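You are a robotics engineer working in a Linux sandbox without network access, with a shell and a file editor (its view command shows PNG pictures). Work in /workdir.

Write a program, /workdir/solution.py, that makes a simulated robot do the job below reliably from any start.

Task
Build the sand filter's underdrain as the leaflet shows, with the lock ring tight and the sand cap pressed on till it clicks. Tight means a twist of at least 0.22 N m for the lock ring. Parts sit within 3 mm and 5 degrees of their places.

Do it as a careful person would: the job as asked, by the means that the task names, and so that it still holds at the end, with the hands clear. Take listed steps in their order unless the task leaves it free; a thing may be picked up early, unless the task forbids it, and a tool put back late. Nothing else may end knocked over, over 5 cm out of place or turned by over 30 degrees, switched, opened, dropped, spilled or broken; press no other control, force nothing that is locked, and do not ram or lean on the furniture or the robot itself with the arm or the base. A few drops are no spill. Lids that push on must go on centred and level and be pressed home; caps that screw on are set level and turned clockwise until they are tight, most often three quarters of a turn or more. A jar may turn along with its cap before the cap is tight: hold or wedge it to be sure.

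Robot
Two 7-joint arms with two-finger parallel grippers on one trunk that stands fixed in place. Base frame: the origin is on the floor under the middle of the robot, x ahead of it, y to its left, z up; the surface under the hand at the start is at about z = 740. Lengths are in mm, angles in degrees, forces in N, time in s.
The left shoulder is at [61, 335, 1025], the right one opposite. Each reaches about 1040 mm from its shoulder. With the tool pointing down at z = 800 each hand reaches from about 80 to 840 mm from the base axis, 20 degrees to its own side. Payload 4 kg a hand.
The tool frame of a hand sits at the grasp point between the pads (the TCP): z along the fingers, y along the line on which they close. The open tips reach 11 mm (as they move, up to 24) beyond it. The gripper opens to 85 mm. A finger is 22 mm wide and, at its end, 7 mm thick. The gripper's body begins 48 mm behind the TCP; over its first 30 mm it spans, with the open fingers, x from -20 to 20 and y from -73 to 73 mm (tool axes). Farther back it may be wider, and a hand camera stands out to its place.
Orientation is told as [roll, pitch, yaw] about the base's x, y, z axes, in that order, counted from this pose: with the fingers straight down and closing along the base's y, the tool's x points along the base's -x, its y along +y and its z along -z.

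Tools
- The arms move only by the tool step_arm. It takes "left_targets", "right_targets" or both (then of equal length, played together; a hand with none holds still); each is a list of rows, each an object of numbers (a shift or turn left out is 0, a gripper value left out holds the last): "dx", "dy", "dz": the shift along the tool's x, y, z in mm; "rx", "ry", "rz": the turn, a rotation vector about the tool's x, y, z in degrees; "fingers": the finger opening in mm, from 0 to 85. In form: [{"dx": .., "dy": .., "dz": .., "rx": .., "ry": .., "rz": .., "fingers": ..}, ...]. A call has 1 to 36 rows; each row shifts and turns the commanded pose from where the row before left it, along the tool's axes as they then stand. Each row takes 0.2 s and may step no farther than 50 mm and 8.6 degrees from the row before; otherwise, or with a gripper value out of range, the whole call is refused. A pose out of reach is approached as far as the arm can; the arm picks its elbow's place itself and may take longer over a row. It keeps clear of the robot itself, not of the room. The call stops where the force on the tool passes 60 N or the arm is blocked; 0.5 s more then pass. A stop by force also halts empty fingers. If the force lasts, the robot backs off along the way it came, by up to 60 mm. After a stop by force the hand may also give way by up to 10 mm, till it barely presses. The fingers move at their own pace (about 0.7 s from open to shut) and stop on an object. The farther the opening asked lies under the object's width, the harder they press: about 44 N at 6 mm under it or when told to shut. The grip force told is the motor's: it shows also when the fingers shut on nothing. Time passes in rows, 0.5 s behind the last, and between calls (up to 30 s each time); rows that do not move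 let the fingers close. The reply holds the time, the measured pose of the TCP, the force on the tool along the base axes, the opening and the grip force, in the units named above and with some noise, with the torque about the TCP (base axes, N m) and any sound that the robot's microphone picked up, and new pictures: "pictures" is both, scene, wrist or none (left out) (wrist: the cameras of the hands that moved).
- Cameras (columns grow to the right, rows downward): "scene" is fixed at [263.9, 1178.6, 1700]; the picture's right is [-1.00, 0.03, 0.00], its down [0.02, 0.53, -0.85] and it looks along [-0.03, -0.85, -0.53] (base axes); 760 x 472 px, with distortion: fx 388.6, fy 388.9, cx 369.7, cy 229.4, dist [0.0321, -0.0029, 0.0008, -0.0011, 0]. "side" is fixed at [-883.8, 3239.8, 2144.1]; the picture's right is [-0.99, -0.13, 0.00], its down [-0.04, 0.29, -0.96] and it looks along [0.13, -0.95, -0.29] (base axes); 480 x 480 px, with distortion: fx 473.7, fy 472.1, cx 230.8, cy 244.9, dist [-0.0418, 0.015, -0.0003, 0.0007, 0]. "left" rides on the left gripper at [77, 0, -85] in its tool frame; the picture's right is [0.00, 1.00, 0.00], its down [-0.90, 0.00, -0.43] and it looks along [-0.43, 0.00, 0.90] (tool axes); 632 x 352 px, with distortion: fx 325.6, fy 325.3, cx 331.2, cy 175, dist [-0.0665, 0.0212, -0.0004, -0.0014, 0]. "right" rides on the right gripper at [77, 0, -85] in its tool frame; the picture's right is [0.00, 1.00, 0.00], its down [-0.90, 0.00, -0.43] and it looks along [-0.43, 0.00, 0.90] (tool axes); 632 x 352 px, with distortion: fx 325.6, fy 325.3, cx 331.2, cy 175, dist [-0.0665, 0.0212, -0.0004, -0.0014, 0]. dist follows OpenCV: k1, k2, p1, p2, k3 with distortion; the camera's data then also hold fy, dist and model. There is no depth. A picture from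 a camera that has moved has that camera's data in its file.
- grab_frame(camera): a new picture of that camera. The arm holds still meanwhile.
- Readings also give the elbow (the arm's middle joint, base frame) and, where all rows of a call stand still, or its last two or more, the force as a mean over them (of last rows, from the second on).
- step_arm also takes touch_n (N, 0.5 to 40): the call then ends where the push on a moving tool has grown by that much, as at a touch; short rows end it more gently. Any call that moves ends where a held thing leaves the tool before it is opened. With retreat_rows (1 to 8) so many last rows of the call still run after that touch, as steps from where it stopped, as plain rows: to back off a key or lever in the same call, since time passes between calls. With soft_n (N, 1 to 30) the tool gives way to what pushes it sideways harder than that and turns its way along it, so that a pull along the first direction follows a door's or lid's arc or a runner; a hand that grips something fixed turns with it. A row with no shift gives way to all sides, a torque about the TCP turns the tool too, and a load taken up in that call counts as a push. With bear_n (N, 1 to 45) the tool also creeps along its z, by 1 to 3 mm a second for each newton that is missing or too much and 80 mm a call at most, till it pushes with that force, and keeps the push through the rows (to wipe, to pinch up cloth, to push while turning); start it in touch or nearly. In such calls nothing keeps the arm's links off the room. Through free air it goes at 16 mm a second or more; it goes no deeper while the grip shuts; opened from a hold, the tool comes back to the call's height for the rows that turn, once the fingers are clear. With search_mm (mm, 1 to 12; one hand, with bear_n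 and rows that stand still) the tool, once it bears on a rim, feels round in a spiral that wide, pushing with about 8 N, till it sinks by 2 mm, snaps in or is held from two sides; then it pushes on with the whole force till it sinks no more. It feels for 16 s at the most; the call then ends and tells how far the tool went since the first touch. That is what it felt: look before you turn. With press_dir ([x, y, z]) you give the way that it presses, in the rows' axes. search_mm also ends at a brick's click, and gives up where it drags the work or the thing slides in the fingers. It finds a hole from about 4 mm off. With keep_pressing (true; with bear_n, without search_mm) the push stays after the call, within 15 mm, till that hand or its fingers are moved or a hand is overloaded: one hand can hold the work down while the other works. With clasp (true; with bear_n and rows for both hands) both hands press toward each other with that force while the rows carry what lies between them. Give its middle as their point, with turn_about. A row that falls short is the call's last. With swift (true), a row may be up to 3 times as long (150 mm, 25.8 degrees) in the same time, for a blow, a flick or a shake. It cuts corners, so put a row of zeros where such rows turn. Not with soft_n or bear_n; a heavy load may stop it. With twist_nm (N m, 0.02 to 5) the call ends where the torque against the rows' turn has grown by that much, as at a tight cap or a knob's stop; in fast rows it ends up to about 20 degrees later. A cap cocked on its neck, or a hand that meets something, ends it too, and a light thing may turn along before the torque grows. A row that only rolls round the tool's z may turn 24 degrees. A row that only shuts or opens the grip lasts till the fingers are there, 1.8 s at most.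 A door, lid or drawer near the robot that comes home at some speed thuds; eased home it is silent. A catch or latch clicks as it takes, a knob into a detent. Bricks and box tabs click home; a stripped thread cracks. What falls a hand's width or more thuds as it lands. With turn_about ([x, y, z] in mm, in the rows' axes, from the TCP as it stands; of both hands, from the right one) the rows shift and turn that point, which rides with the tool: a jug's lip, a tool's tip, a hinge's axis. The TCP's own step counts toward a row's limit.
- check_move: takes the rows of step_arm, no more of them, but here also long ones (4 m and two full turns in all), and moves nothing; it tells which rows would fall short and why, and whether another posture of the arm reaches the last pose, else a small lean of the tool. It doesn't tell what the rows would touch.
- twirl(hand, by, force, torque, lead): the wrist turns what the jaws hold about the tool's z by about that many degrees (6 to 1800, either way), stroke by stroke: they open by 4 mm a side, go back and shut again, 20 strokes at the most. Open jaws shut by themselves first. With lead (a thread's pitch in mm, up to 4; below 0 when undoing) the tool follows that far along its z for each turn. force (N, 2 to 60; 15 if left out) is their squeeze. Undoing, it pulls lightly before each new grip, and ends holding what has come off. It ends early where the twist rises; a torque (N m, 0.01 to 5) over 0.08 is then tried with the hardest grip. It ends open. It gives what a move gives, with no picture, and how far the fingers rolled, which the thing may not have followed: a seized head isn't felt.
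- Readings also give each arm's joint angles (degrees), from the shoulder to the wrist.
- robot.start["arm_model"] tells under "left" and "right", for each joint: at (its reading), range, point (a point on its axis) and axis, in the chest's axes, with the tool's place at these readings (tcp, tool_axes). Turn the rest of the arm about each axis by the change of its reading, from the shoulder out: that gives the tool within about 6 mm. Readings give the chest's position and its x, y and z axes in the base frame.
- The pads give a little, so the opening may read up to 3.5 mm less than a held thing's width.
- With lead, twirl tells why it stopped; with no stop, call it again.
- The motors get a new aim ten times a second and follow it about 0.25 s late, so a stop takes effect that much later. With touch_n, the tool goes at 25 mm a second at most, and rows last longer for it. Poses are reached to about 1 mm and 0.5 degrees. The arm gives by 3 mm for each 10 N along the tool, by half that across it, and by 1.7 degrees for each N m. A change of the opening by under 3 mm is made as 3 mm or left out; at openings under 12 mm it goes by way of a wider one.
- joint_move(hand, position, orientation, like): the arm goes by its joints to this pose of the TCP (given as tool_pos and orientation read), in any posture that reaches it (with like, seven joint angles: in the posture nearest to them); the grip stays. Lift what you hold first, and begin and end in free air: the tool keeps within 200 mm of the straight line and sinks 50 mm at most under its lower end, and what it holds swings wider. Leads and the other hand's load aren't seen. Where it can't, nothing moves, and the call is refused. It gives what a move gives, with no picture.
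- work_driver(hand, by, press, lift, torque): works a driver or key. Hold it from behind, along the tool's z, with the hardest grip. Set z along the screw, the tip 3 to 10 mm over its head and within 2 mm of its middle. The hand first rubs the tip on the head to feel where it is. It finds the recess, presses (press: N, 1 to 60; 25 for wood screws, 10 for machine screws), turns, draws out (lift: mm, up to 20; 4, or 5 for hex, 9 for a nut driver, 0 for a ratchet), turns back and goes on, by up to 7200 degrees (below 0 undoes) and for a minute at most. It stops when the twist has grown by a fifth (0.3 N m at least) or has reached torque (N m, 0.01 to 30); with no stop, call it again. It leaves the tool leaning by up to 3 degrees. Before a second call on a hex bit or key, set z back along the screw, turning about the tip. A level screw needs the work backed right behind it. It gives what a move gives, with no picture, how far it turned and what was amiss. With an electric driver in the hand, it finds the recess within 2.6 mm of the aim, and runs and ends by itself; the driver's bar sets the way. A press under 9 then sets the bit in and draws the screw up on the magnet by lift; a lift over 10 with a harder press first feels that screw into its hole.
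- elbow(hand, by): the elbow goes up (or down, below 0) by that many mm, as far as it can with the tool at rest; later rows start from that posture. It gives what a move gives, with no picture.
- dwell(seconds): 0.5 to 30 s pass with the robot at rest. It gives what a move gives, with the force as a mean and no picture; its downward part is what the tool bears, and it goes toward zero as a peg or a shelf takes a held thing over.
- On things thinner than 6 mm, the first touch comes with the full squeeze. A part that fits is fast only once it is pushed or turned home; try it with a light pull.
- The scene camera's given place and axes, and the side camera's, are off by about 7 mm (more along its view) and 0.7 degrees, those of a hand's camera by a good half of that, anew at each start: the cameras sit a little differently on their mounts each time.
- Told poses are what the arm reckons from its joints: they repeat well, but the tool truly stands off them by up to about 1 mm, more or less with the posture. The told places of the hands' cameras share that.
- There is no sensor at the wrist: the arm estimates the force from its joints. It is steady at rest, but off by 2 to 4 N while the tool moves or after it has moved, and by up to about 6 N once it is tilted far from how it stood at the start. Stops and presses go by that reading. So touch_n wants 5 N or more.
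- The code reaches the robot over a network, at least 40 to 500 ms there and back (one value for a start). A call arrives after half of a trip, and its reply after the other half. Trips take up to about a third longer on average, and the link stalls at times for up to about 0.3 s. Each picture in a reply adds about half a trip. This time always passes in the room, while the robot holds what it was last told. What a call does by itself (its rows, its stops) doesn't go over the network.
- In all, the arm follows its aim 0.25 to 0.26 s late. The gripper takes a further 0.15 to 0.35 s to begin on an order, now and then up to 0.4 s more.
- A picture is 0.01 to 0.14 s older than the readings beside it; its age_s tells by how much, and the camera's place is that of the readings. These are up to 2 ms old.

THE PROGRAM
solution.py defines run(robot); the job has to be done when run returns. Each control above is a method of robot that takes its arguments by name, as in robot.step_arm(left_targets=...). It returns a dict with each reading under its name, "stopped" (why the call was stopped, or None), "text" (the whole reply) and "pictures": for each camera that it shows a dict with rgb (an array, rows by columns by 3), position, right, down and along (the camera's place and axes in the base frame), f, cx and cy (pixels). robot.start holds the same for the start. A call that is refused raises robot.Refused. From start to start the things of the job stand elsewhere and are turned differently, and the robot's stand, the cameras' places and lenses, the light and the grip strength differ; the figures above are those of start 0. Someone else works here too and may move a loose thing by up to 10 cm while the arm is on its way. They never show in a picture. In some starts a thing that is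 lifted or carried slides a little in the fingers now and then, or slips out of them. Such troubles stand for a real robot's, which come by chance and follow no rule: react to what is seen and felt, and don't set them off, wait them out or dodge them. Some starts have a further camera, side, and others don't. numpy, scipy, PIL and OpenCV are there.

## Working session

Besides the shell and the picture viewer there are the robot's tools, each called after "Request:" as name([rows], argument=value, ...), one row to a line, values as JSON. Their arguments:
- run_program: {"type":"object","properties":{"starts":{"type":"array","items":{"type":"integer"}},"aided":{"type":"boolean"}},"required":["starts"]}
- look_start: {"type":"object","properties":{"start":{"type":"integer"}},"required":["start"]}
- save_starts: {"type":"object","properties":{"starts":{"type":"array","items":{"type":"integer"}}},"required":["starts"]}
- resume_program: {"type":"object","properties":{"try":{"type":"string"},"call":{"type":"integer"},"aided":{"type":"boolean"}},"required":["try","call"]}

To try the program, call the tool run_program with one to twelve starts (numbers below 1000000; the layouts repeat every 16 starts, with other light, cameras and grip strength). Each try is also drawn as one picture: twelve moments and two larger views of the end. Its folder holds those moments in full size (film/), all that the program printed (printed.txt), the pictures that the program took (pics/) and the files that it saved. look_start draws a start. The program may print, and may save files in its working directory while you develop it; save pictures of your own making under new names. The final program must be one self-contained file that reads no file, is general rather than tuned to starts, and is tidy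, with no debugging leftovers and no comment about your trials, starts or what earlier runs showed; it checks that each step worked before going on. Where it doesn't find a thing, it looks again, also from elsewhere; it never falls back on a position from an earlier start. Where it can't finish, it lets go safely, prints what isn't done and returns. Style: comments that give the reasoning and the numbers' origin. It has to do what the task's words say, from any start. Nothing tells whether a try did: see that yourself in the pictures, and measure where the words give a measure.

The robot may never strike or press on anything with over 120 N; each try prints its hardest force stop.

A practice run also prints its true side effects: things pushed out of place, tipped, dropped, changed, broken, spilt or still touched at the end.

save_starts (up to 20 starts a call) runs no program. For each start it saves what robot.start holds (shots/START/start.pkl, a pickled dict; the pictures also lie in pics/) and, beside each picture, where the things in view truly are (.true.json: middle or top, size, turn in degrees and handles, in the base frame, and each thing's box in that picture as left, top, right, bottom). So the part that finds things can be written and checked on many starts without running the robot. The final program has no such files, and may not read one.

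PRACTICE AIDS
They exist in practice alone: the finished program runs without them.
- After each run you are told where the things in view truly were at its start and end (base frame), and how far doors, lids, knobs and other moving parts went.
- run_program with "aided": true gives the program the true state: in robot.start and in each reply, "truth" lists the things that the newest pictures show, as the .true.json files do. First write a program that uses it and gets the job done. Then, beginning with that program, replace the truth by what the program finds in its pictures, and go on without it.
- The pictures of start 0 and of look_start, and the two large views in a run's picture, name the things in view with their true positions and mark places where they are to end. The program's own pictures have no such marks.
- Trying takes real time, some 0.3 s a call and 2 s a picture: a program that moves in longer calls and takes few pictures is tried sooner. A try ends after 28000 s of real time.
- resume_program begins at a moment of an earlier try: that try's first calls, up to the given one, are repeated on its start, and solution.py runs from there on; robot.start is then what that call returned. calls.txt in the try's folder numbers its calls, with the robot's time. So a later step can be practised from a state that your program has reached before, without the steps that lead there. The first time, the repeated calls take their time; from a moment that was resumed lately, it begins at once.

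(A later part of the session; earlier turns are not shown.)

```bash
cd /workdir && cat src/10_geometry.py src/20_mesh.py src/50_arm.py; cat dev/debug.py dev/build.sh dev/resume.sh dev/m_b.py dev/lg.sh
```

```text
import re
from collections import namedtuple

import numpy as np
import cv2
from scipy.optimize import least_squares
from scipy.spatial import ConvexHull


# ---------------------------------------------------------------------------
# Geometry. Lengths are in mm, angles in degrees, poses are 4 x 4 matrices.
# ---------------------------------------------------------------------------

X, Y, Z = np.eye(3)
DOWN = np.diag([-1.0, 1.0, -1.0])       # tool axes at orientation [0, 0, 0]


def norm(v):
    return float(np.linalg.norm(v))


def unit(v):
    return np.asarray(v, float) / max(norm(v), 1e-12)


def wrap(angle, period=360.0):
    return (angle + period / 2) % period - period / 2


def turn(vector):
    """Rotation matrix of a rotation vector."""
    return cv2.Rodrigues(np.radians(np.asarray(vector, float)))[0]


def turn_vector(rotation):
    return np.degrees(cv2.Rodrigues(np.ascontiguousarray(rotation))[0].ravel())


def angle_between(a, b):
    return float(np.degrees(np.arctan2(norm(np.cross(a, b)), np.dot(a, b))))


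def swing(a, b):
    """The shortest rotation that takes direction a to direction b."""
    return turn(unit(np.cross(a, b)) * angle_between(a, b))


def heading(v):
    return float(np.degrees(np.arctan2(v[1], v[0])))


def level(angle):
    """The level unit vector with this heading."""
    return np.array([np.cos(np.radians(angle)), np.sin(np.radians(angle)), 0.0])


def pose(position=(0, 0, 0), rotation=np.eye(3)):
    result = np.eye(4)
    result[:3, :3], result[:3, 3] = rotation, position
    return result


def inverse(p):
    return pose(-p[:3, :3].T @ p[:3, 3], p[:3, :3].T)


def carry(p, points):
    """Points given in the frame p, told in p's parent frame."""
    return np.asarray(points, float) @ p[:3, :3].T + p[:3, 3]


def shifted(p, by):
    return pose(p[:3, 3] + by, p[:3, :3])


def blend(a, b, share):
    """The pose that lies this share of the way from a to b."""
    vector = turn_vector(b[:3, :3] @ a[:3, :3].T)
    return pose(a[:3, 3] + share * (b[:3, 3] - a[:3, 3]), turn(share * vector) @ a[:3, :3])


def alike(a, b, distance, angle):
    """Whether two poses lie within this distance and angle of each other."""
    off = inverse(a) @ b
    return norm(off[:3, 3]) < distance and norm(turn_vector(off[:3, :3])) < angle


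def from_rpy(roll, pitch, yaw):
    return turn(Z * yaw) @ turn(Y * pitch) @ turn(X * roll) @ DOWN


def to_rpy(rotation):
    m = rotation @ DOWN
    angles = np.arctan2(m[2, 1], m[2, 2]), -np.arcsin(np.clip(m[2, 0], -1, 1)), np.arctan2(m[1, 0], m[0, 0])
    return [float(a) for a in np.degrees(angles)]


# ---------------------------------------------------------------------------
# Shapes: triangle meshes whose edges can be matched against a picture.
# ---------------------------------------------------------------------------

def lathe(profile, sides=40):
    """A solid turned about z from a closed, counter-clockwise (radius, z) outline."""
    angles = (np.arange(sides) + 0.5) * 2 * np.pi / sides
    points = np.array([[r * np.cos(a), r * np.sin(a), z] for r, z in profile for a in angles])
    faces = []
    for i in range(len(profile)):
        j = (i + 1) % len(profile)
        for k in range(sides):
            m = (k + 1) % sides
            a, b, c, d = i * sides + k, i * sides + m, j * sides + m, j * sides + k
            if profile[i][0] > 0:
                faces.append((a, b, c))
            if profile[j][0] > 0:
                faces.append((a, c, d))
    return points, np.array(faces)


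def rod(radius, start, end, sides=24):
    return lathe([(0, start), (radius, start), (radius, end), (0, end)], sides)


def hull(points):
    points = np.array(points, float)
    solid = ConvexHull(points)
    faces = solid.simplices.copy()
    a, b, c = (points[faces[:, i]] for i in range(3))
    inward = np.sum(np.cross(b - a, c - a) * solid.equations[:, :3], 1) < 0
    faces[inward] = faces[inward, ::-1]
    return points, faces


def box(xs, ys, zs):
    return hull([(x, y, z) for x in xs for y in ys for z in zs])


class Mesh:
    """A union of solids, with the two faces that meet at each edge."""

    def __init__(self, *solids):
        starts = np.cumsum([0] + [len(points) for points, _ in solids])
        self.points = np.vstack([points for points, _ in solids])
        self.faces = np.vstack([faces + start for (_, faces), start in zip(solids, starts)])
        a, b, c = (self.points[self.faces[:, i]] for i in range(3))
        self.normals = np.cross(b - a, c - a)
        self.normals /= np.linalg.norm(self.normals, axis=1, keepdims=True)
        owner = {(f[i], f[(i + 1) % 3]): n for n, f in enumerate(self.faces.tolist()) for i in range(3)}
        pairs = np.array([(i, j, n, owner[j, i]) for (i, j), n in owner.items() if i < j and (j, i) in owner])
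        bend = np.sum(self.normals[pairs[:, 2]] * self.normals[pairs[:, 3]], 1)
        real = bend < 0.9999
        self.edges, self.sides = pairs[real, :2], pairs[real, 2:]
        self.sharp = bend[real] < 0.5          # a bend over 60 degrees shows in the shading

    def cloud(self, spacing):
        """Points about spacing apart all over the surface."""
        points = []
        for a, b, c in self.points[self.faces]:
            n = int(max(norm(b - a), norm(c - a), norm(c - b)) / spacing) + 1
            u, v = np.triu_indices(n + 1)
            points.append(a + np.outer(u / n, b - a) + np.outer(1 - v / n, c - a))
        points = np.vstack(points)
        # Of the points in each cell the outermost is kept, so that the cloud is no smaller than the thing.
        points = points[np.argsort(-np.linalg.norm(points - points.mean(0), axis=1))]
        return points[np.unique(np.round(points / spacing), axis=0, return_index=True)[1]]

    def facing(self, eye):
        return np.sum(self.normals * (eye - self.points[self.faces[:, 0]]), 1) > 1e-6

    def outline(self, eye, spacing):
        """Points and directions along the edges that may show from eye, and which of them are contours."""
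        front = self.facing(eye)[self.sides]
        contour = front[:, 0] != front[:, 1]
        use = contour | (self.sharp & front[:, 0])
        a, b = self.points[self.edges[use, 0]], self.points[self.edges[use, 1]]
        length = np.linalg.norm(b - a, axis=1)
        counts = np.maximum(1, np.round(length / spacing)).astype(int)
        edge = np.repeat(np.arange(len(a)), counts)
        along = (np.arange(len(edge)) - (np.cumsum(counts) - counts)[edge] + 0.5) / counts[edge]
        return a[edge] + along[:, None] * (b - a)[edge], ((b - a) / length[:, None])[edge], contour[use][edge]

    def hides(self, eye, points, slack=1.0):
        """Which points lie more than slack behind this mesh, seen from eye."""
        corners = self.points[self.faces[self.facing(eye)]] - eye
        corners = corners[np.abs(np.linalg.det(corners)) > 1e-3]
        rays = points - eye
        if not len(corners) or not len(rays):
            return np.zeros(len(rays), bool)
        # A ray passes through a triangle if it is a positive mix of its corners,
        # and ends behind it if the mix adds up to more than 1.
        solve = np.linalg.inv(corners.transpose(0, 2, 1)).astype(np.float32)
        mix = (solve.reshape(-1, 3) @ rays.T.astype(np.float32)).reshape(len(corners), 3, -1)
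        behind = mix.sum(1) > 1 + slack / np.linalg.norm(rays, axis=1)
        return ((mix.min(1) >= 0) & behind).any(0)


# ---------------------------------------------------------------------------
# The arms.
# ---------------------------------------------------------------------------

# From the arm model: upper arm 421 and forearm 314 long, the wrist 310 behind the TCP.
UPPER_ARM, FOREARM, HAND = 421.0, 314.0, 310.0
# Shoulder-to-wrist distances that keep the elbow about 5 degrees off its stop and 25 off straight.
NEAREST, FARTHEST = 262.0, 718.0


class Setback(Exception):
    """A step didn't work; it may work when tried again."""


def hand_boxes(opening):
    """Boxes (low and high corner, tool frame) round pads, links, body, wrist, camera, plug and wrist housing."""
    tip, y = tip_reach(opening), opening / 2
    links = min(y + 40, 74)
    return np.array([
        [(-11, y, tip - 38), (11, y + 13, tip)], [(-11, -y - 13, tip - 38), (11, -y, tip)],
        [(-20, -links, -95), (20, links, tip - 38)], [(-40, -40, -150), (40, 40, -80)],
        [(-48, -48, -HAND - 50), (48, 48, -150)], [(35, -17, -115), (97, 17, -78)],
        [(-60, -22, -120), (-35, 22, -80)], [(35, -48, -172), (84, 48, -128)]], float)


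def box_cloud(boxes, spacing=20):
    """Points throughout these boxes, their corners among them."""
    grids = [np.meshgrid(*(np.linspace(a, b, int((b - a) / spacing) + 2) for a, b in box.T)) for box in boxes]
    return np.vstack([np.stack(grid, -1).reshape(-1, 3) for grid in grids])


def gap_to_boxes(boxes, points):
    if not len(points):
        return np.inf
    outside = np.maximum(np.maximum(boxes[:, None, 0] - points, points - boxes[:, None, 1]), 0)
    return float(np.sqrt(np.min(np.sum(outside * outside, 2))))


def tool_axes(yaw, pitch=0.0, roll=0.0):
    """Tool pointing down, then leaning about its x (roll) and about its closing line (pitch)."""
    return turn(Z * yaw) @ turn(X * roll) @ turn(Y * pitch) @ DOWN


def lean_and_yaw(rotation):
    """An orientation as a yaw and the turn vector that then leans the tool from straight down."""
    lean = swing(-Z, rotation[:, 2])
    return turn_vector(lean), heading(-(lean.T @ rotation)[:, 0])


def backed(p, distance):
    return shifted(p, -distance * p[:3, 2])


def straight(start, end, step=45.0):
    """Poses along a straight line, within a row's limits."""
    change = inverse(start) @ end
    n = int(max(norm(change[:3, 3]) / step, norm(turn_vector(change[:3, :3])) / 8.4)) + 1
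    return [blend(start, end, (i + 1) / n) for i in range(n)]


class Arm:
    """One arm with its gripper and camera."""

    def __init__(self, robot, side):
        self.robot, self.side = robot, side
        self.sign = 1 if side == "left" else -1
        self.shoulder = np.add(robot.start["chest position"], robot.start["arm_model"][side]["point"][1])
        self.mount = GIVEN_MOUNT
        self.held, self.grip = None, None       # the thing in the fingers, and its pose in the tool frame
        self.bias = np.eye(4)                   # how far off that thing's pose a fit from so near lands
        self.sounds = []                        # what the microphone picked up in this arm's calls
        self.read(robot.start)
        self.aim = self.tool                    # rows count from the commanded pose, not the measured one

    def read(self, reply):
        self.reply = reply
        self.sounds += re.findall(r"heard[^\n]*", reply.get("text", ""))
        self.tool = pose(reply[self.side + "_tool_pos"], from_rpy(*reply[self.side + "_orientation"]))
        self.opening = reply[self.side + "_opening"]
        self.squeeze = reply[self.side + "_finger_force"]
        self.force = np.array(reply[self.side + "_force"])
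        self.joints = reply[self.side + "_joint angles"]
        self.elbow = np.array(reply[self.side + "_elbow"])
        if self.held is not None:
            self.held.pose = self.tool @ self.grip

    def call(self, control, **arguments):
        """A control that moves this arm in its own way."""
        self.read(getattr(self.robot, control)(hand=self.side, **arguments))
        self.aim = self.tool
        return self.reply

    def follow(self, poses, fingers=None, **options):
        """Move through the poses, one a row. Returns why the arm stopped early, or None."""
        for first in range(0, len(poses), 36):
            chunk, rows = [self.aim] + poses[first:first + 36], []
            for before, after in zip(chunk, chunk[1:]):
                step = inverse(before) @ after
                rows.append(dict(zip(("dx", "dy", "dz", "rx", "ry", "rz"),
                                     map(float, (*step[:3, 3], *turn_vector(step[:3, :3]))))))
                if fingers is not None:
                    rows[-1]["fingers"] = float(np.clip(fingers, 0, 85))
            self.read(self.robot.step_arm(**{self.side + "_targets": rows}, **options))
            # The tool rests within about 0.5 mm of the commanded pose, so each reading corrects the reckoning.
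            self.aim = blend(chunk[-1], self.tool, 0.6)
            if self.reply["stopped"] or "bear_n" in options or not self.is_at(chunk[-1], 3, 2):
                self.aim = self.tool
            if self.reply["stopped"]:
                return self.reply["stopped"]
        return None

    def is_at(self, p, distance, angle):
        return alike(p, self.tool, distance, angle)

    def go(self, target, step=45.0, **options):
        return self.follow(straight(self.aim, target, step), **options)

    def nudge(self, shift, **options):
        """Shift the commanded pose, so that a correction made before is kept."""
        return self.go(shifted(self.aim, shift), **options)

    def roll(self, angle, step=24.0, lead=0.0, **options):
        """Turn about the tool's z, clockwise as seen from behind, and follow a thread of this lead."""
        turns = np.linspace(0, angle, int(abs(angle) / (step + 1e-6)) + 2)[1:]
        return self.follow([self.aim @ pose(Z * lead * a / 360, turn(Z * a)) for a in turns], **options)

    def room_to_roll(self, way):
        """How far the tool can roll this way (1 or -1) while the last joint stays 25 degrees off its end."""
        return 150 - way * self.sign * self.joints[6]

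    def settle(self, target, tolerance=0.4):
        """The joints stick by about 0.5 mm but read finely, so what is left over is moved again."""
        for _ in range(4):
            stop = self.go(target)
            error = target[:3, 3] - self.tool[:3, 3]
            log('     settle', error) #D
            if stop or norm(error * (1, 1, 0.5)) < tolerance:
                return stop
        return None

    def set_fingers(self, opening):
        """A row that only works the grip lasts till the fingers are there."""
        return self.follow([self.aim], fingers=opening)

    def hold(self, thing, at):
        """Note that a thing is held at about this pose. The pads keep its axis square to their closing line."""
        kind, grip = thing.kind, inverse(self.tool) @ at
        axis, middle = unit(grip[:3, 2] * (1, 0, 1)), carry(grip, kind.middle)
        if kind.period:
            axes = swing(grip[:3, 2], axis) @ grip[:3, :3]
        else:                                   # a round thing's y is taken along the tool's
            axes = np.column_stack([np.cross(Y, axis), Y, axis])
        middle[1] = kind.aside
        self.held, self.grip = thing, pose(middle - axes @ kind.middle, axes)
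        thing.pose = self.tool @ self.grip

    def look(self):
        data = self.robot.grab_frame(camera=self.side)["pictures"][self.side]
        return Picture(data, self.tool, self.opening, self.mount)

    def rest(self):
        """One still row, so that the arm has settled for a picture."""
        self.follow([self.aim])

    def wrist(self, p):
        return p[:3, 3] - HAND * p[:3, 2] - self.shoulder

    def forearm(self, p):
        """The forearm's direction at this pose, with the elbow up."""
        wrist = self.wrist(p)
        span, ahead = np.clip(norm(wrist), 120, UPPER_ARM + FOREARM - 1), unit(wrist)
        along = (UPPER_ARM ** 2 - FOREARM ** 2 + span ** 2) / (2 * span)
        elbow = along * ahead + np.sqrt(UPPER_ARM ** 2 - along ** 2) * unit(Z - ahead * ahead[2])
        return unit(wrist - elbow)

    def reaches(self, p, spare=0.0):
        """Within reach, with the wrist bent neither to its stop (117 degrees) nor straight."""
        return (NEAREST + spare <= norm(self.wrist(p)) <= FARTHEST - spare
                and 14 < angle_between(self.forearm(p), p[:3, 2]) < 108)

    def twist(self, p):
        """The last joint's angle at this pose, counted about the tool's z. It ends at 175 either way."""
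        bend_axis = np.cross(self.forearm(p), p[:3, 2])
        return heading(-(bend_axis @ p[:3, :3])[[1, 0]])

    def within_reach(self, p):
        """The pose, shifted level toward or away from the shoulder as far as reach demands."""
        wrist = self.wrist(p)
        out = norm(wrist[:2])
        low, high = (np.sqrt(max(limit ** 2 - wrist[2] ** 2, 0)) for limit in (NEAREST + 5, FARTHEST - 5))
        return shifted(p, (np.clip(out, low, high) - out) * level(heading(wrist)))

    def sweep(self, start, end, other_way=False):
        """Poses from start (where the arm is now) to end, turning the way that the last joint has room for."""
        (lean_a, yaw_a), (lean_b, yaw_b) = lean_and_yaw(start[:3, :3]), lean_and_yaw(end[:3, :3])
        now, then = self.sign * self.joints[6], self.twist(end)
        if abs(then) > 168 and now * then < 0:          # the elbow can lend the last few degrees
            then -= 360 * np.sign(then)
        unwind = now - then + wrap(heading(self.wrist(end)) - heading(self.wrist(start)))
        spin = unwind + wrap(yaw_b - yaw_a - unwind)
        if other_way:
            spin -= 360 * np.sign(spin)
        shift = end[:3, 3] - start[:3, 3]
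        n = int(max(norm(shift) / 40, (abs(spin) + norm(lean_b - lean_a)) / 8.2)) + 1
        poses = [pose(start[:3, 3] + t * shift, turn(lean_a + t * (lean_b - lean_a)) @ tool_axes(yaw_a + t * spin))
                 for t in np.arange(1, n + 1) / n]
        between = [start] + [self.within_reach(p) for p in poses[:-1]] + [end]
        return [q for a, b in zip(between, between[1:]) for q in straight(a, b, 49)]

    def route(self, target, height, other_way=False):
        """Up to a height, across, and down to the target."""
        above = [self.within_reach(shifted(p, Z * (height - p[2, 3]))) if p[2, 3] < height - 1 else p
                 for p in (self.aim, target)]
        up = straight(self.aim, above[0]) if above[0] is not self.aim else []
        down = straight(above[1], target) if above[1] is not target else []
        return up + self.sweep(*above, other_way) + down

    def raise_elbow(self):
        """The arm keeps whatever posture it drifts into, so the elbow is put back up now and then."""
        best = (self.wrist(self.tool) - FOREARM * self.forearm(self.tool) + self.shoulder)[2]
        if self.elbow[2] < best - 45:
            self.call("elbow", by=float(best - self.elbow[2]))


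# ---- dev only: logging
import pickle as _pk, time as _tm
np.set_printoptions(precision=2,suppress=True,linewidth=170)
_N=[0]; _JOB=[None]
_LOG=open('log.txt','w',buffering=1) if __name__!='solution' or True else None
def log(*a): print('[%.0f]'%max(x.reply['clock'] for x in _JOB[0].arms) if _JOB[0] else '',*[round(float(v),2) if isinstance(v,(float,np.floating)) else v for v in a],file=_LOG)
_look=Arm.look
def _look2(self):
    p=_look(self); _N[0]+=1; p.n=_N[0]
    w=_JOB[0].world
    d={k:v for k,v in p.data.items() if k!='rgb'}
    cv2.imwrite('p%03d.png'%p.n,np.asarray(p.data['rgb'])[:,:,::-1])
    _pk.dump(dict(data=d,tool=p.tool,opening=self.opening,mount=None if self.mount is GIVEN_MOUNT else self.mount,table=w.table,border=w.border,side=self.side,
        things=[(t.kind.name,t.pose,t.built_in,t.doubt,t is self.held) for t in w.things]),open('p%03d.pkl'%p.n,'wb'))
    log('  pic',p.n,self.side,self.tool[:3,3])
    return p
Arm.look=_look2
_follow=Arm.follow
def _follow2(self,poses,fingers=None,**o):
    r=_follow(self,poses,fingers,**o)
    known=('left','right','chest','clock','stopped in')
    extra=[l for l in self.reply['text'].split('\n') if not l.startswith(known) or 'short' in l]
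    if r and 'changed by as much' not in r: extra.append(r)
    if extra: log('   follow',self.side,o,self.tool[:3,3],'F',self.force,'open',self.opening,' | '.join(extra)[:330])
    return r
Arm.follow=_follow2
_call=Arm.call
def _call2(self,c,**a):
    r=_call(self,c,**a)
    log('   call',c,a,self.tool[:3,3],self.joints,'F',self.force,' | '.join(l for l in r['text'].split('\n') if not l.startswith(('left','right','chest','clock')))[:500]); return r
Arm.call=_call2
_init=Job.__init__
_C=[0]
class _Count:
    def __init__(s,r): s.r=r
    def __getattr__(s,k):
        v=getattr(s.r,k)
        if k in('start','Refused'): return v
        def f(*a,**b):
            _C[0]+=1; return v(*a,**b)
        return f
def _init2(self,robot): _init(self,_Count(robot)); _JOB[0]=self
Job.__init__=_init2
def dump_world(w):
    for t in w.things: log('    ',t.kind.name,t.middle,'tilt',angle_between(t.axis,Z),'yaw',heading(t.axis if t.kind is LATERAL else t.pose[:3,0]),'doubt',t.doubt)
def save_state(job,name):
    w=job.world; extra={k:v for k,v in job.__dict__.items() if k not in ('robot','arms','left','right','world','working')}
    _pk.dump(dict(table=w.table,border=w.border,things=[(t.kind.name,{k:v for k,v in t.__dict__.items() if k!='kind'}) for t in w.things],
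      extra=extra,working=job.working and job.working.side,n=_N[0],arms=[(a.mount,getattr(a,'table',740),a.aim,(a.grip,a.bias),w.things.index(a.held) if a.held else None) for a in job.arms]),open(name+'.state','wb'))
    log('STATE',name,'calls',_C[0])
def load_state(job,s):
    K={k.name:k for k in PARTS+(HOLDER,LEAFLET)}; w=job.world; w.table,w.border=s['table'],s['border']; w.things=[]
    for n,d in s['things']: t=Thing(K[n],None); t.__dict__.update(d); w.things.append(t)
    for a,(m,t,aim,g,h) in zip(job.arms,s['arms']): a.mount,a.table,a.aim,(a.grip,a.bias),a.held=m,t,aim,g if isinstance(g,tuple) else (g,np.eye(4)),None if h is None else w.things[h]
    job.__dict__.update(s['extra']); job.working=s['working'] and getattr(job,s['working']); _N[0]=s['n']
_TRUTH=[None]
class _Count:
    def __init__(s,r): s.r=r
    def __getattr__(s,k):
        v=getattr(s.r,k)
        if k in('start','Refused'): return v
        def f(*a,**b):
            _C[0]+=1; r=v(*a,**b)
            if r.get('truth'): _TRUTH[0]=r['truth']
            return r
        return f
def truth(*names):
    t=_TRUTH[0]
    if isinstance(t,dict): t=t.get('things',t)
    for x in t or ():
        if any(n in x['name'] for n in names): log('      TRUE',{k:v for k,v in x.items() if k not in('box','boxes')})
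def txt(r): return ' | '.join(l for l in r['text'].split('\n') if not l.startswith(('chest','clock','left','right')))

_M=[0]
def mark(job):
    _M[0]+=1; save_state(job,'s%02d'%_M[0])
_run=run
def run(robot):
    import traceback
    try: _run(robot)
    except Exception: print(traceback.format_exc()[-1200:]); log(traceback.format_exc())
_prepare=Job.prepare
def _prepare2(self): _prepare(self); dump_world(self.world); save_state(self,'s00')
Job.prepare=_prepare2
PATIENCE=7
#!/bin/bash
# build.sh [main file]  -> dev build with logging
cd /workdir; cat src/*.py dev/debug.py ${1:-/dev/null} > solution.py; python3 -c "import solution" && rm -f log.txt && wc -l solution.py
#!/bin/bash
# resume.sh runs/NNN_startS/name.state main.py : dev build whose RESUME(robot) gives the Job at that state
cd /workdir; python3 - "$1" > /tmp/res.py <<'PY'
import sys,base64,pickle
am=pickle.load(open('/workdir/shots/0/start.pkl','rb'))['arm_model']
print("import base64 as _b64\n_S=%r\n_AM=%r"%(base64.b64encode(open(sys.argv[1],'rb').read()),am))
print("def RESUME(robot):\n    robot.start.setdefault('arm_model',_AM); j=Job(robot); load_state(j,_pk.loads(_b64.b64decode(_S))); return j")
PY
cat $2 >> /tmp/res.py; dev/build.sh /tmp/res.py
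def run(robot):
    import traceback
    j=RESUME(robot)
    try: j.build(); j.finish(); print(j.left_to_do())
    except Exception: print(traceback.format_exc()[-900:]); log(traceback.format_exc())
#!/bin/bash
# lg.sh NNN [width] : a run's log, shortened
cat /workdir/runs/$1*/log.txt | grep -v "settle" | sed "s/'size': [^]]*], //; s/'name': //; s/np.float64//g; s/array//g; s/the commanded pose is now the measured one//" | cut -c1-${2:-200}
```

```bash
cd /workdir && export OMP_NUM_THREADS=1 OPENBLAS_NUM_THREADS=1 && dev/build.sh
```

```text
2013 solution.py
```

Request:
run_program(starts=[2,4], aided=true)

```text
start 2: the program ran to its end; ended at 777 s after 462 calls; force stops 0; side effects: drain diffuser is still touched; picture: runs/026_start2/film.png
truly, at the start (base frame, mm): filter hub middle [398.0, -19.0, 772.0], turned -73.0 degrees; slotted lateral middle [368.0, 168.0, 754.0], turned 101.0 degrees; slotted lateral middle [654.0, 84.0, 754.0], turned -84.0 degrees; slotted lateral middle [598.0, 242.0, 754.0], turned 12.0 degrees; slotted lateral middle [759.0, 240.0, 754.0], turned 175.0 degrees; slotted lateral middle [385.0, 352.0, 754.0], turned -120.0 degrees; slotted lateral middle [484.0, 207.0, 754.0], turned 112.0 degrees; slotted lateral middle [521.0, 47.0, 754.0], turned -38.0 degrees; slotted lateral middle [559.0, 391.0, 754.0], turned -13.0 degrees; hub cover middle [383.0, -241.0, 747.0], turned 144.0 degrees; sealing ring middle [413.0, -351.0, 744.0], turned -166.0 degrees; standpipe middle [492.0, -429.0, 827.0], turned 51.0 degrees; diffuser basket middle [524.0, -324.0, 756.0], turned 33.0 degrees; diffuser shield middle [594.0, -90.0, 746.0], turned -23.0 degrees; lock ring middle [370.0, -129.0, 748.0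], turned 91.0 degrees; sand cap middle [558.0, -463.0, 751.0], turned -127.0 degrees
truly, at the end (base frame, mm): filter hub middle [532.0, -59.0, 772.0], turned -89.0 degrees; slotted lateral middle [590.0, 1.0, 754.0], turned 47.0 degrees; slotted lateral middle [592.0, -118.0, 754.0], turned -43.0 degrees; slotted lateral middle [616.0, -58.0, 754.0], turned 2.0 degrees; slotted lateral middle [472.0, -1.0, 754.0], turned 137.0 degrees; slotted lateral middle [448.0, -61.0, 754.0], turned -178.0 degrees; slotted lateral middle [530.0, 24.0, 754.0], turned 92.0 degrees; slotted lateral middle [534.0, -143.0, 754.0], turned -88.0 degrees; slotted lateral middle [474.0, -120.0, 754.0], turned -133.0 degrees; hub cover middle [532.0, -60.0, 771.0], turned 137.0 degrees; standpipe middle [532.0, -60.0, 861.0], turned 96.0 degrees; diffuser basket middle [500.0, -372.0, 760.0], turned 30.0 degrees; lock ring middle [532.0, -59.0, 794.0], turned -161.0 degrees; sand cap middle [558.0, -463.0, 751.0], turned -127.0 degrees; pipe holder middle [630.0, -385.0, 753.0], turned -90.0 degrees; leaflet middle [846.0, -67.0, 873.0], turned -83.0 degrees
Setback: left hand: stopped in row 7 (left hand): the held thing left the tool; the commanded pose is now the measured one
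The slotted lateral slipped out of the fingers.
Setback: a lateral doesn't lie in its notch
Setback: right hand: stopped in row 3 (right hand): the held thing left the tool; the commanded pose is now the measured one
The sealing ring slipped out of the fingers.
The lock ring holds a twist of 0.33 N m.
Setback: the fingers met something on their way down
y", line 2008, in run
    try: _run(robot)
         ~~~~^^^^^^^
  File "solution.py", line 1925, in run
    job.build()
    ~~~~~~~~~^^
  File "solution.py", line 1905, in build
    mark(self) #D
    ~~~~^^^^^^
  File "solution.py", line 2004, in mark
    _M[0]+=1; save_state(job,'s%02d'%_M[0])
              ~~~~~~~~~~^^^^^^^^^^^^^^^^^^^
  File "solution.py", line 1976, in save_state
    _pk.dump(dict(table=w.table,border=w.border,things=[(t.kind.name,{k:v for k,v in t.__dict__.items() if k!='kind'}) for t in w.things],
    ~~~~~~~~^^^^^^^^^^^^^^^^^^^^^^^^^^^^^^^^^^^^^^^^^^^^^^^^^^^^^^^^^^^^^^^^^^^^^^^^^^^^^^^^^^^^^^^^^^^^^^^^^^^^^^^^^^^^^^^^^^^^^^^^^^^^^^
      extra=extra,working=job.working and job.working.side,n=_N[0],arms=[(a.mount,getattr(a,'table',740),a.aim,(a.grip,a.bias),w.things.index(a.held) if a.held else None) for a in job.arms]),open(name+'.state','wb'))
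      ^^^^^^^^^^^^^^^^^^^^^^^^^^^^^^^^^^^^^^^^^^^^^^^^^^^^^^^^^^^^^^^^^^^^^^^^^^^^^^^^^^^^^^^^^^^^^^^^^^^^^^^^^^^^^^^^^^^^^^^^^^^^^^^^^^^^^^^^^^^^^^^^^^^^^^^^^^^^^^^^^^^^^^^^^^^^^^^^^^^^^^^^^^^^^^^^^^^^^^^^^^^^^^^^^^
_pickle.PicklingError: Can't pickle <class '<run_path>.Grasp'>: import of module '<run_path>' failed

start 4: the program ran to its end; ended at 904 s after 535 calls; force stops 0; side effects: none; picture: runs/026_start4/film.png
truly, at the start (base frame, mm): filter hub middle [778.0, 60.0, 772.0], turned -1.0 degrees; slotted lateral middle [723.0, 502.0, 754.0], turned -93.0 degrees; slotted lateral middle [776.0, 311.0, 754.0], turned 112.0 degrees; slotted lateral middle [580.0, 215.0, 754.0], turned -16.0 degrees; slotted lateral middle [488.0, 265.0, 754.0], turned -91.0 degrees; slotted lateral middle [482.0, 504.0, 754.0], turned -76.0 degrees; slotted lateral middle [644.0, 569.0, 754.0], turned -61.0 degrees; slotted lateral middle [633.0, 403.0, 754.0], turned 91.0 degrees; slotted lateral middle [758.0, 220.0, 754.0], turned 180.0 degrees; hub cover middle [538.0, -311.0, 747.0], turned 118.0 degrees; sealing ring middle [548.0, -175.0, 744.0], turned -146.0 degrees; standpipe middle [829.0, -247.0, 827.0], turned 27.0 degrees; diffuser basket middle [653.0, 75.0, 756.0], turned -13.0 degrees; diffuser shield middle [789.0, -354.0, 746.0], turned -165.0 degrees; lock ring middle [503.0, -24.0, 748.0], turned -95.0 degrees; sand cap middle [732.0, -68.0, 751.0], turned 19.0 degrees
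truly, at the end (base frame, mm): filter hub middle [543.0, -1.0, 772.0], turned -14.0 degrees; slotted lateral middle [471.0, -45.0, 754.0], turned -148.0 degrees; slotted lateral middle [624.0, -21.0, 754.0], turned -14.0 degrees; slotted lateral middle [615.0, 43.0, 754.0], turned 32.0 degrees; slotted lateral middle [499.0, 71.0, 754.0], turned 121.0 degrees; slotted lateral middle [522.0, -83.0, 754.0], turned -104.0 degrees; slotted lateral middle [586.0, -73.0, 754.0], turned -59.0 degrees; slotted lateral middle [562.0, 81.0, 754.0], turned 78.0 degrees; slotted lateral middle [461.0, 18.0, 754.0], turned 168.0 degrees; hub cover middle [543.0, -1.0, 771.0], turned 147.0 degrees; sealing ring middle [543.0, -2.0, 799.0], turned -121.0 degrees; standpipe middle [829.0, -247.0, 827.0], turned 27.0 degrees; diffuser basket middle [681.0, 140.0, 756.0], turned -13.0 degrees; lock ring middle [459.0, -181.0, 748.0], turned -95.0 degrees; sand cap middle [732.0, -68.0, 751.0], turned 19.0 degrees
Setback: the filter hub isn't in the fingers as it was taken
Setback: left hand: stopped in row 4 (left hand): the held thing left the tool; the commanded pose is now the measured one
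The filter hub slipped out of the fingers.
Setback: a lateral doesn't lie in its notch
Setback: the sealing ring isn't on its seat
Setback: not found: sealing ring
Setback: not found: sealing ring
Setback: not found: sealing ring
Setback: not found: sealing ring
Setback: not found: sealing ring
Setback: not found: sealing ring
Not done: build in: sealing ring; build in: sand cap; build in: diffuser shield; build in: lock ring; build in: diffuser basket; build in: standpipe; find: sealing ring; tighten the lock ring; press the cap on; check the laterals
```

View /workdir/runs/026_start2/film.png

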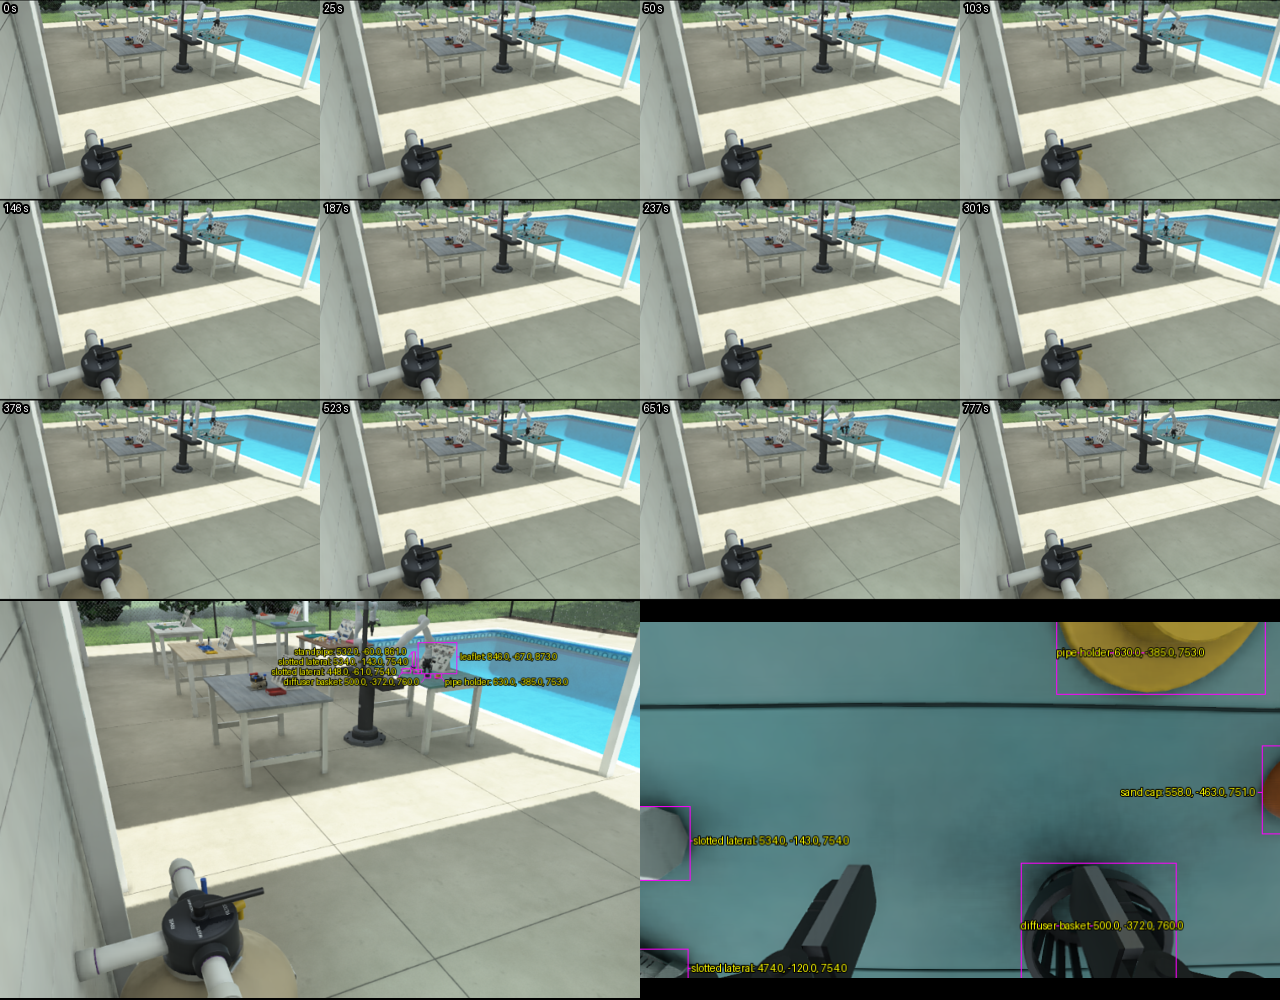

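```bash
cd /workdir && dev/lg.sh 026_start2 190 | grep -v "  pic " | sed -n '1,400p' | awk 'NR>17' | cut -c1-190 | tail -150
```

```text
[578]       TRUE {'filter hub', 'centre': [532.0, -58.0, 772.0], 'yaw': -67.0, 'tilt': 0, 'foot_top_z': [740.0, 804.0]}
[578]       TRUE {'lock ring', 'centre': [532.0, -58.0, 802.0], 'yaw': 111.0, 'tilt': 0, 'foot_top_z': [794.0, 810.0]}
[578] STATE s18 calls 315
[582]    refit lock ring 0.96 0.83 [531.99 -59.16 794.08] moved [0.04 0.24 0.  ] 0.0
[582]    laterals 4 23.31 [([3.9, 4.8]), ([4.6, 6. ]), ([4.3, 5.9]), ([2.9, 4.1])]
[587] WEDGE -7.42 [ -1.69 120.18  32.01] [28.355869478787888, 10.229730396529881, 162.59077388916114] 51.09
[604]    stroke 647.69 25.5 0.0 [532.7 -59.3 815.2] None
[604]    twist 643.59 -0.01 -0.02
[606]    twist 639.69 0.0 0.08
[606]    twist 635.69 -0.01 0.27
[608]    twist 631.39 -0.02 -0.14
[608]    twist 627.39 0.0 0.0
[609]    twist 623.59 -0.02 0.12
[624]    stroke 407.59 70.8 0.02 [532.5 -59.7 810.3] None
[625]    twist 403.69 0.01 0.04
[626]    twist 399.79 0.02 0.1
[626]    twist 395.59 0.02 0.19
[628]    twist 391.79 0.01 0.08
[628]    twist 387.59 0.03 -0.1
[630]    twist 383.89 0.02 0.02
[630]    twist 379.69 0.01 -0.1
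[632]    twist 375.89 0.03 -0.1
[632]    twist 371.69 0.02 0.1
[634]    twist 367.69 -0.0 0.13
[634]    twist 363.69 0.02 -0.01
[636]    twist 359.79 0.04 0.18
[636]    twist 355.79 0.03 0.18
[638]    twist 351.69 0.04 0.17
[638]    twist 347.99 0.02 -0.06
[640]    twist 343.69 0.02 -0.03
[640]    twist 339.59 0.02 0.03
[641]    twist 335.89 0.02 -0.11
[642]    twist 331.79 0.02 0.1
[655]    stroke 112.99 76.5 0.07 [532.6 -59.7 810.6] None
[656]    twist 109.09 0.04 0.17
[657]    twist 105.19 0.03 -0.05
[658]    twist 101.09 0.02 -0.05
[659]    twist 97.19 0.04 0.18
[660]    twist 93.09 0.05 -0.1
[661]    twist 88.99 0.01 0.01
[662]    twist 87.19 0.01 0.29
[663]    twist 85.09 0.04 0.12
[664]    twist 82.99 0.04 0.09
[665]    twist 81.39 0.03 0.11
[666]    twist 78.99 0.04 0.04
[667]    twist 77.29 0.01 -0.01
[668]    twist 75.19 0.01 0.06
[669]    twist 73.39 0.03 0.0
[670]    twist 71.19 0.05 -0.08
[671]    twist 69.39 0.05 0.11
[672]    twist 67.19 0.05 0.14
[673]    twist 65.19 0.04 -0.06
[674]    twist 63.09 0.03 -0.14
[675]    twist 61.39 0.05 -0.1
[676]    twist 59.09 0.05 -0.04
[677]    twist 57.39 0.05 -0.11
[678]    twist 55.29 0.07 0.13
[679]    twist 52.89 0.05 0.14
[680]    twist 51.19 0.03 0.07
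[680]    twist 49.19 0.02 0.03
[682]    twist 47.29 0.03 -0.02
[682]    twist 45.29 0.04 -0.04
[683]    twist 42.99 0.02 0.02
[684]    twist 41.39 0.03 -0.07
[685]    twist 39.39 0.02 0.14
[686]    twist 37.29 0.04 -0.06
[687]    twist 35.29 0.02 -0.11
[697]    stroke 35.29 216.8 0.02 [531.1 -58.9 809.2] None
[698]    twist 33.79 0.02 -0.01
[699]    twist 31.49 0.01 -0.05
[700]    twist 29.49 0.02 0.1
[701]    twist 27.79 0.02 0.0
[702]    twist 25.69 0.02 -0.07
[703]    twist 23.49 0.02 -0.12
[704]    twist 21.39 0.03 0.21
[705]    twist 19.39 0.02 0.11
[706]    twist 17.79 0.03 0.15
[706]    twist 15.59 0.03 0.2
[708]    twist 13.49 0.02 0.18
[708]    twist 11.59 0.03 -0.05
[709]    twist 9.39 0.04 -0.06
[710]    twist 7.59 0.03 -0.08
[711]    twist 5.39 0.03 0.07
[712]    twist 3.39 0.03 -0.1
[713]    twist 1.59 0.02 0.01
[714]    twist -0.51 0.04 0.2
[715]    twist -2.31 0.03 0.17
[716]    twist -4.51 0.04 0.04
[717]    twist -6.51 0.03 0.28
[718]    twist -8.31 0.05 0.15
[719]    twist -10.61 0.04 0.07
[720]    twist -12.41 0.06 -0.06
[721]    twist -14.41 0.04 -0.1
[722]    twist -16.61 0.04 0.07
[723]    twist -18.41 0.05 0.18
[724]    twist -20.31 0.09 0.15
[725]    twist -21.11 0.13 0.15
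[726]    twist -22.11 0.17 0.24
[727]    twist -23.31 0.2 0.27
[728]    twist -24.01 0.24 0.35
[728]    twist -25.11 0.26 0.23
[730]    twist -26.11 0.27 0.31
[730]    twist -26.91 0.27 0.33
[732]    twist -28.01 0.31 0.27
[732]    twist -28.91 0.33 0.35
[745]    refit lock ring 0.93 0.82 [530.98 -59.61 786.08] moved [-0.23 -0.2   0.  ] 0.0
[745]    laterals 6 0.13 [([1.8, 1.7]), ([1.8, 2. ]), ([1.5, 2. ]), ([1.1, 1.8]), ([1.4, 1.9]), ([1.5, 1.8])]
[745]       TRUE {'filter hub', 'centre': [532.0, -59.0, 772.0], 'yaw': -89.0, 'tilt': 0, 'foot_top_z': [740.0, 804.0]}
[745]       TRUE {'slotted lateral', 'centre': [590.0, 1.0, 754.0], 'yaw': 47.0, 'tilt': 0, 'foot_top_z': [740.0, 768.0]}
[745]       TRUE {'slotted lateral', 'centre': [592.0, -118.0, 754.0], 'yaw': -43.0, 'tilt': 0, 'foot_top_z': [740.0, 768.0]}
[745]       TRUE {'slotted lateral', 'centre': [616.0, -58.0, 754.0], 'yaw': 2.0, 'tilt': 0, 'foot_top_z': [740.0, 768.0]}
[745]       TRUE {'slotted lateral', 'centre': [472.0, -1.0, 754.0], 'yaw': 137.0, 'tilt': 0, 'foot_top_z': [740.0, 768.0]}
[745]       TRUE {'slotted lateral', 'centre': [448.0, -61.0, 754.0], 'yaw': -178.0, 'tilt': 0, 'foot_top_z': [740.0, 768.0]}
[745]       TRUE {'slotted lateral', 'centre': [530.0, 24.0, 754.0], 'yaw': 92.0, 'tilt': 0, 'foot_top_z': [740.0, 768.0]}
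[745]       TRUE {'slotted lateral', 'centre': [534.0, -143.0, 754.0], 'yaw': -88.0, 'tilt': 0, 'foot_top_z': [740.0, 768.0]}
[745]       TRUE {'slotted lateral', 'centre': [474.0, -120.0, 754.0], 'yaw': -133.0, 'tilt': 0, 'foot_top_z': [740.0, 768.0]}
[745]       TRUE {'lock ring', 'centre': [532.0, -59.0, 794.0], 'yaw': -161.0, 'tilt': 0, 'foot_top_z': [786.0, 802.0]}
[745] STATE s19 calls 444
[745] PICK standpipe [ 490.71 -428.73  827.58] right cost 0.05 rpy [  0.  -0. 165.] twist 2.67
[753]    at grasp 0.85 0.93 shift [-0.53  0.09  0.38] [-0.05 -0.19 -0.  ] in tool [ -0.47   0.24 155.92] q [-39.3, 33.6, -39.9, 99.4, 25.4, 56.3, -25.3]
[755]    closed 24.8 35.6 [ 0.2  1.9 -0.2]
[759]    grip [ -0.57   0.   156.32] free 0.89 0.62 [-0.08 -0.04 -0.05] [-0.07 -0.03  0.  ] 24.8
[759]    refit lock ring 0.96 0.86 [530.67 -59.63 786.08] moved [-0.31 -0.02  0.  ] 0.0
[766]    lowered [ -0.07   0.63 -30.14] height 33.86 seat 34 [ 1.2  1.2 -0.5]
[769]    seated 0.74 0.81 [ 2.73  0.29 -3.78] 1.28
[769]       TRUE {'filter hub', 'centre': [532.0, -59.0, 772.0], 'yaw': -89.0, 'tilt': 0, 'foot_top_z': [740.0, 804.0]}
[769]       TRUE {'standpipe', 'centre': [532.0, -60.0, 861.0], 'yaw': 96.0, 'tilt': 0, 'foot_top_z': [774.0, 949.0]}
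[769] STATE s20 calls 459
[769] PICK diffuser basket [ 522.63 -323.93  756.08] right cost 0.03 rpy [  0.  -0. 180.] twist 1.39
[777] SETBACK the fingers met something on their way down
[777] Traceback (most recent call last):
  File "solution.py", line 2008, in run
    try: _run(robot)
         ~~~~^^^^^^^
  File "solution.py", line 1925, in run
    job.build()
    ~~~~~~~~~^^
  File "solution.py", line 1905, in build
    mark(self) #D
    ~~~~^^^^^^
  File "solution.py", line 2004, in mark
    _M[0]+=1; save_state(job,'s%02d'%_M[0])
              ~~~~~~~~~~^^^^^^^^^^^^^^^^^^^
  File "solution.py", line 1976, in save_state
    _pk.dump(dict(table=w.table,border=w.border,things=[(t.kind.name,{k:v for k,v in t.__dict__.items() if k!='kind'}) for t in w.things],
    ~~~~~~~~^^^^^^^^^^^^^^^^^^^^^^^^^^^^^^^^^^^^^^^^^^^^^^^^^^^^^^^^^^^^^^^^^^^^^^^^^^^^^^^^^^^^^^^^^^^^^^^^^^^^^^^^^^^^^^^^^^^^^^^^^^^^^^
      extra=extra,working=job.working and job.working.side,n=_N[0],arms=[(a.mount,getattr(a,'table',740),a.aim,(a.grip,a.bias),w.things.index(a.held) if a.held else None) for a in job.arms])
      ^^^^^^^^^^^^^^^^^^^^^^^^^^^^^^^^^^^^^^^^^^^^^^^^^^^^^^^^^^^^^^^^^^^^^^^^^^^^^^^^^^^^^^^^^^^^^^^^^^^^^^^^^^^^^^^^^^^^^^^^^^^^^^^^^^^^^^^^^^^^^^^^^^^^^^^^^^^^^^^^^^^^^^^^^^^^^^^^^^^^^^^^
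_pickle.PicklingError: Can't pickle <class '<run_path>.Grasp'>: import of module '<run_path>' failed
```

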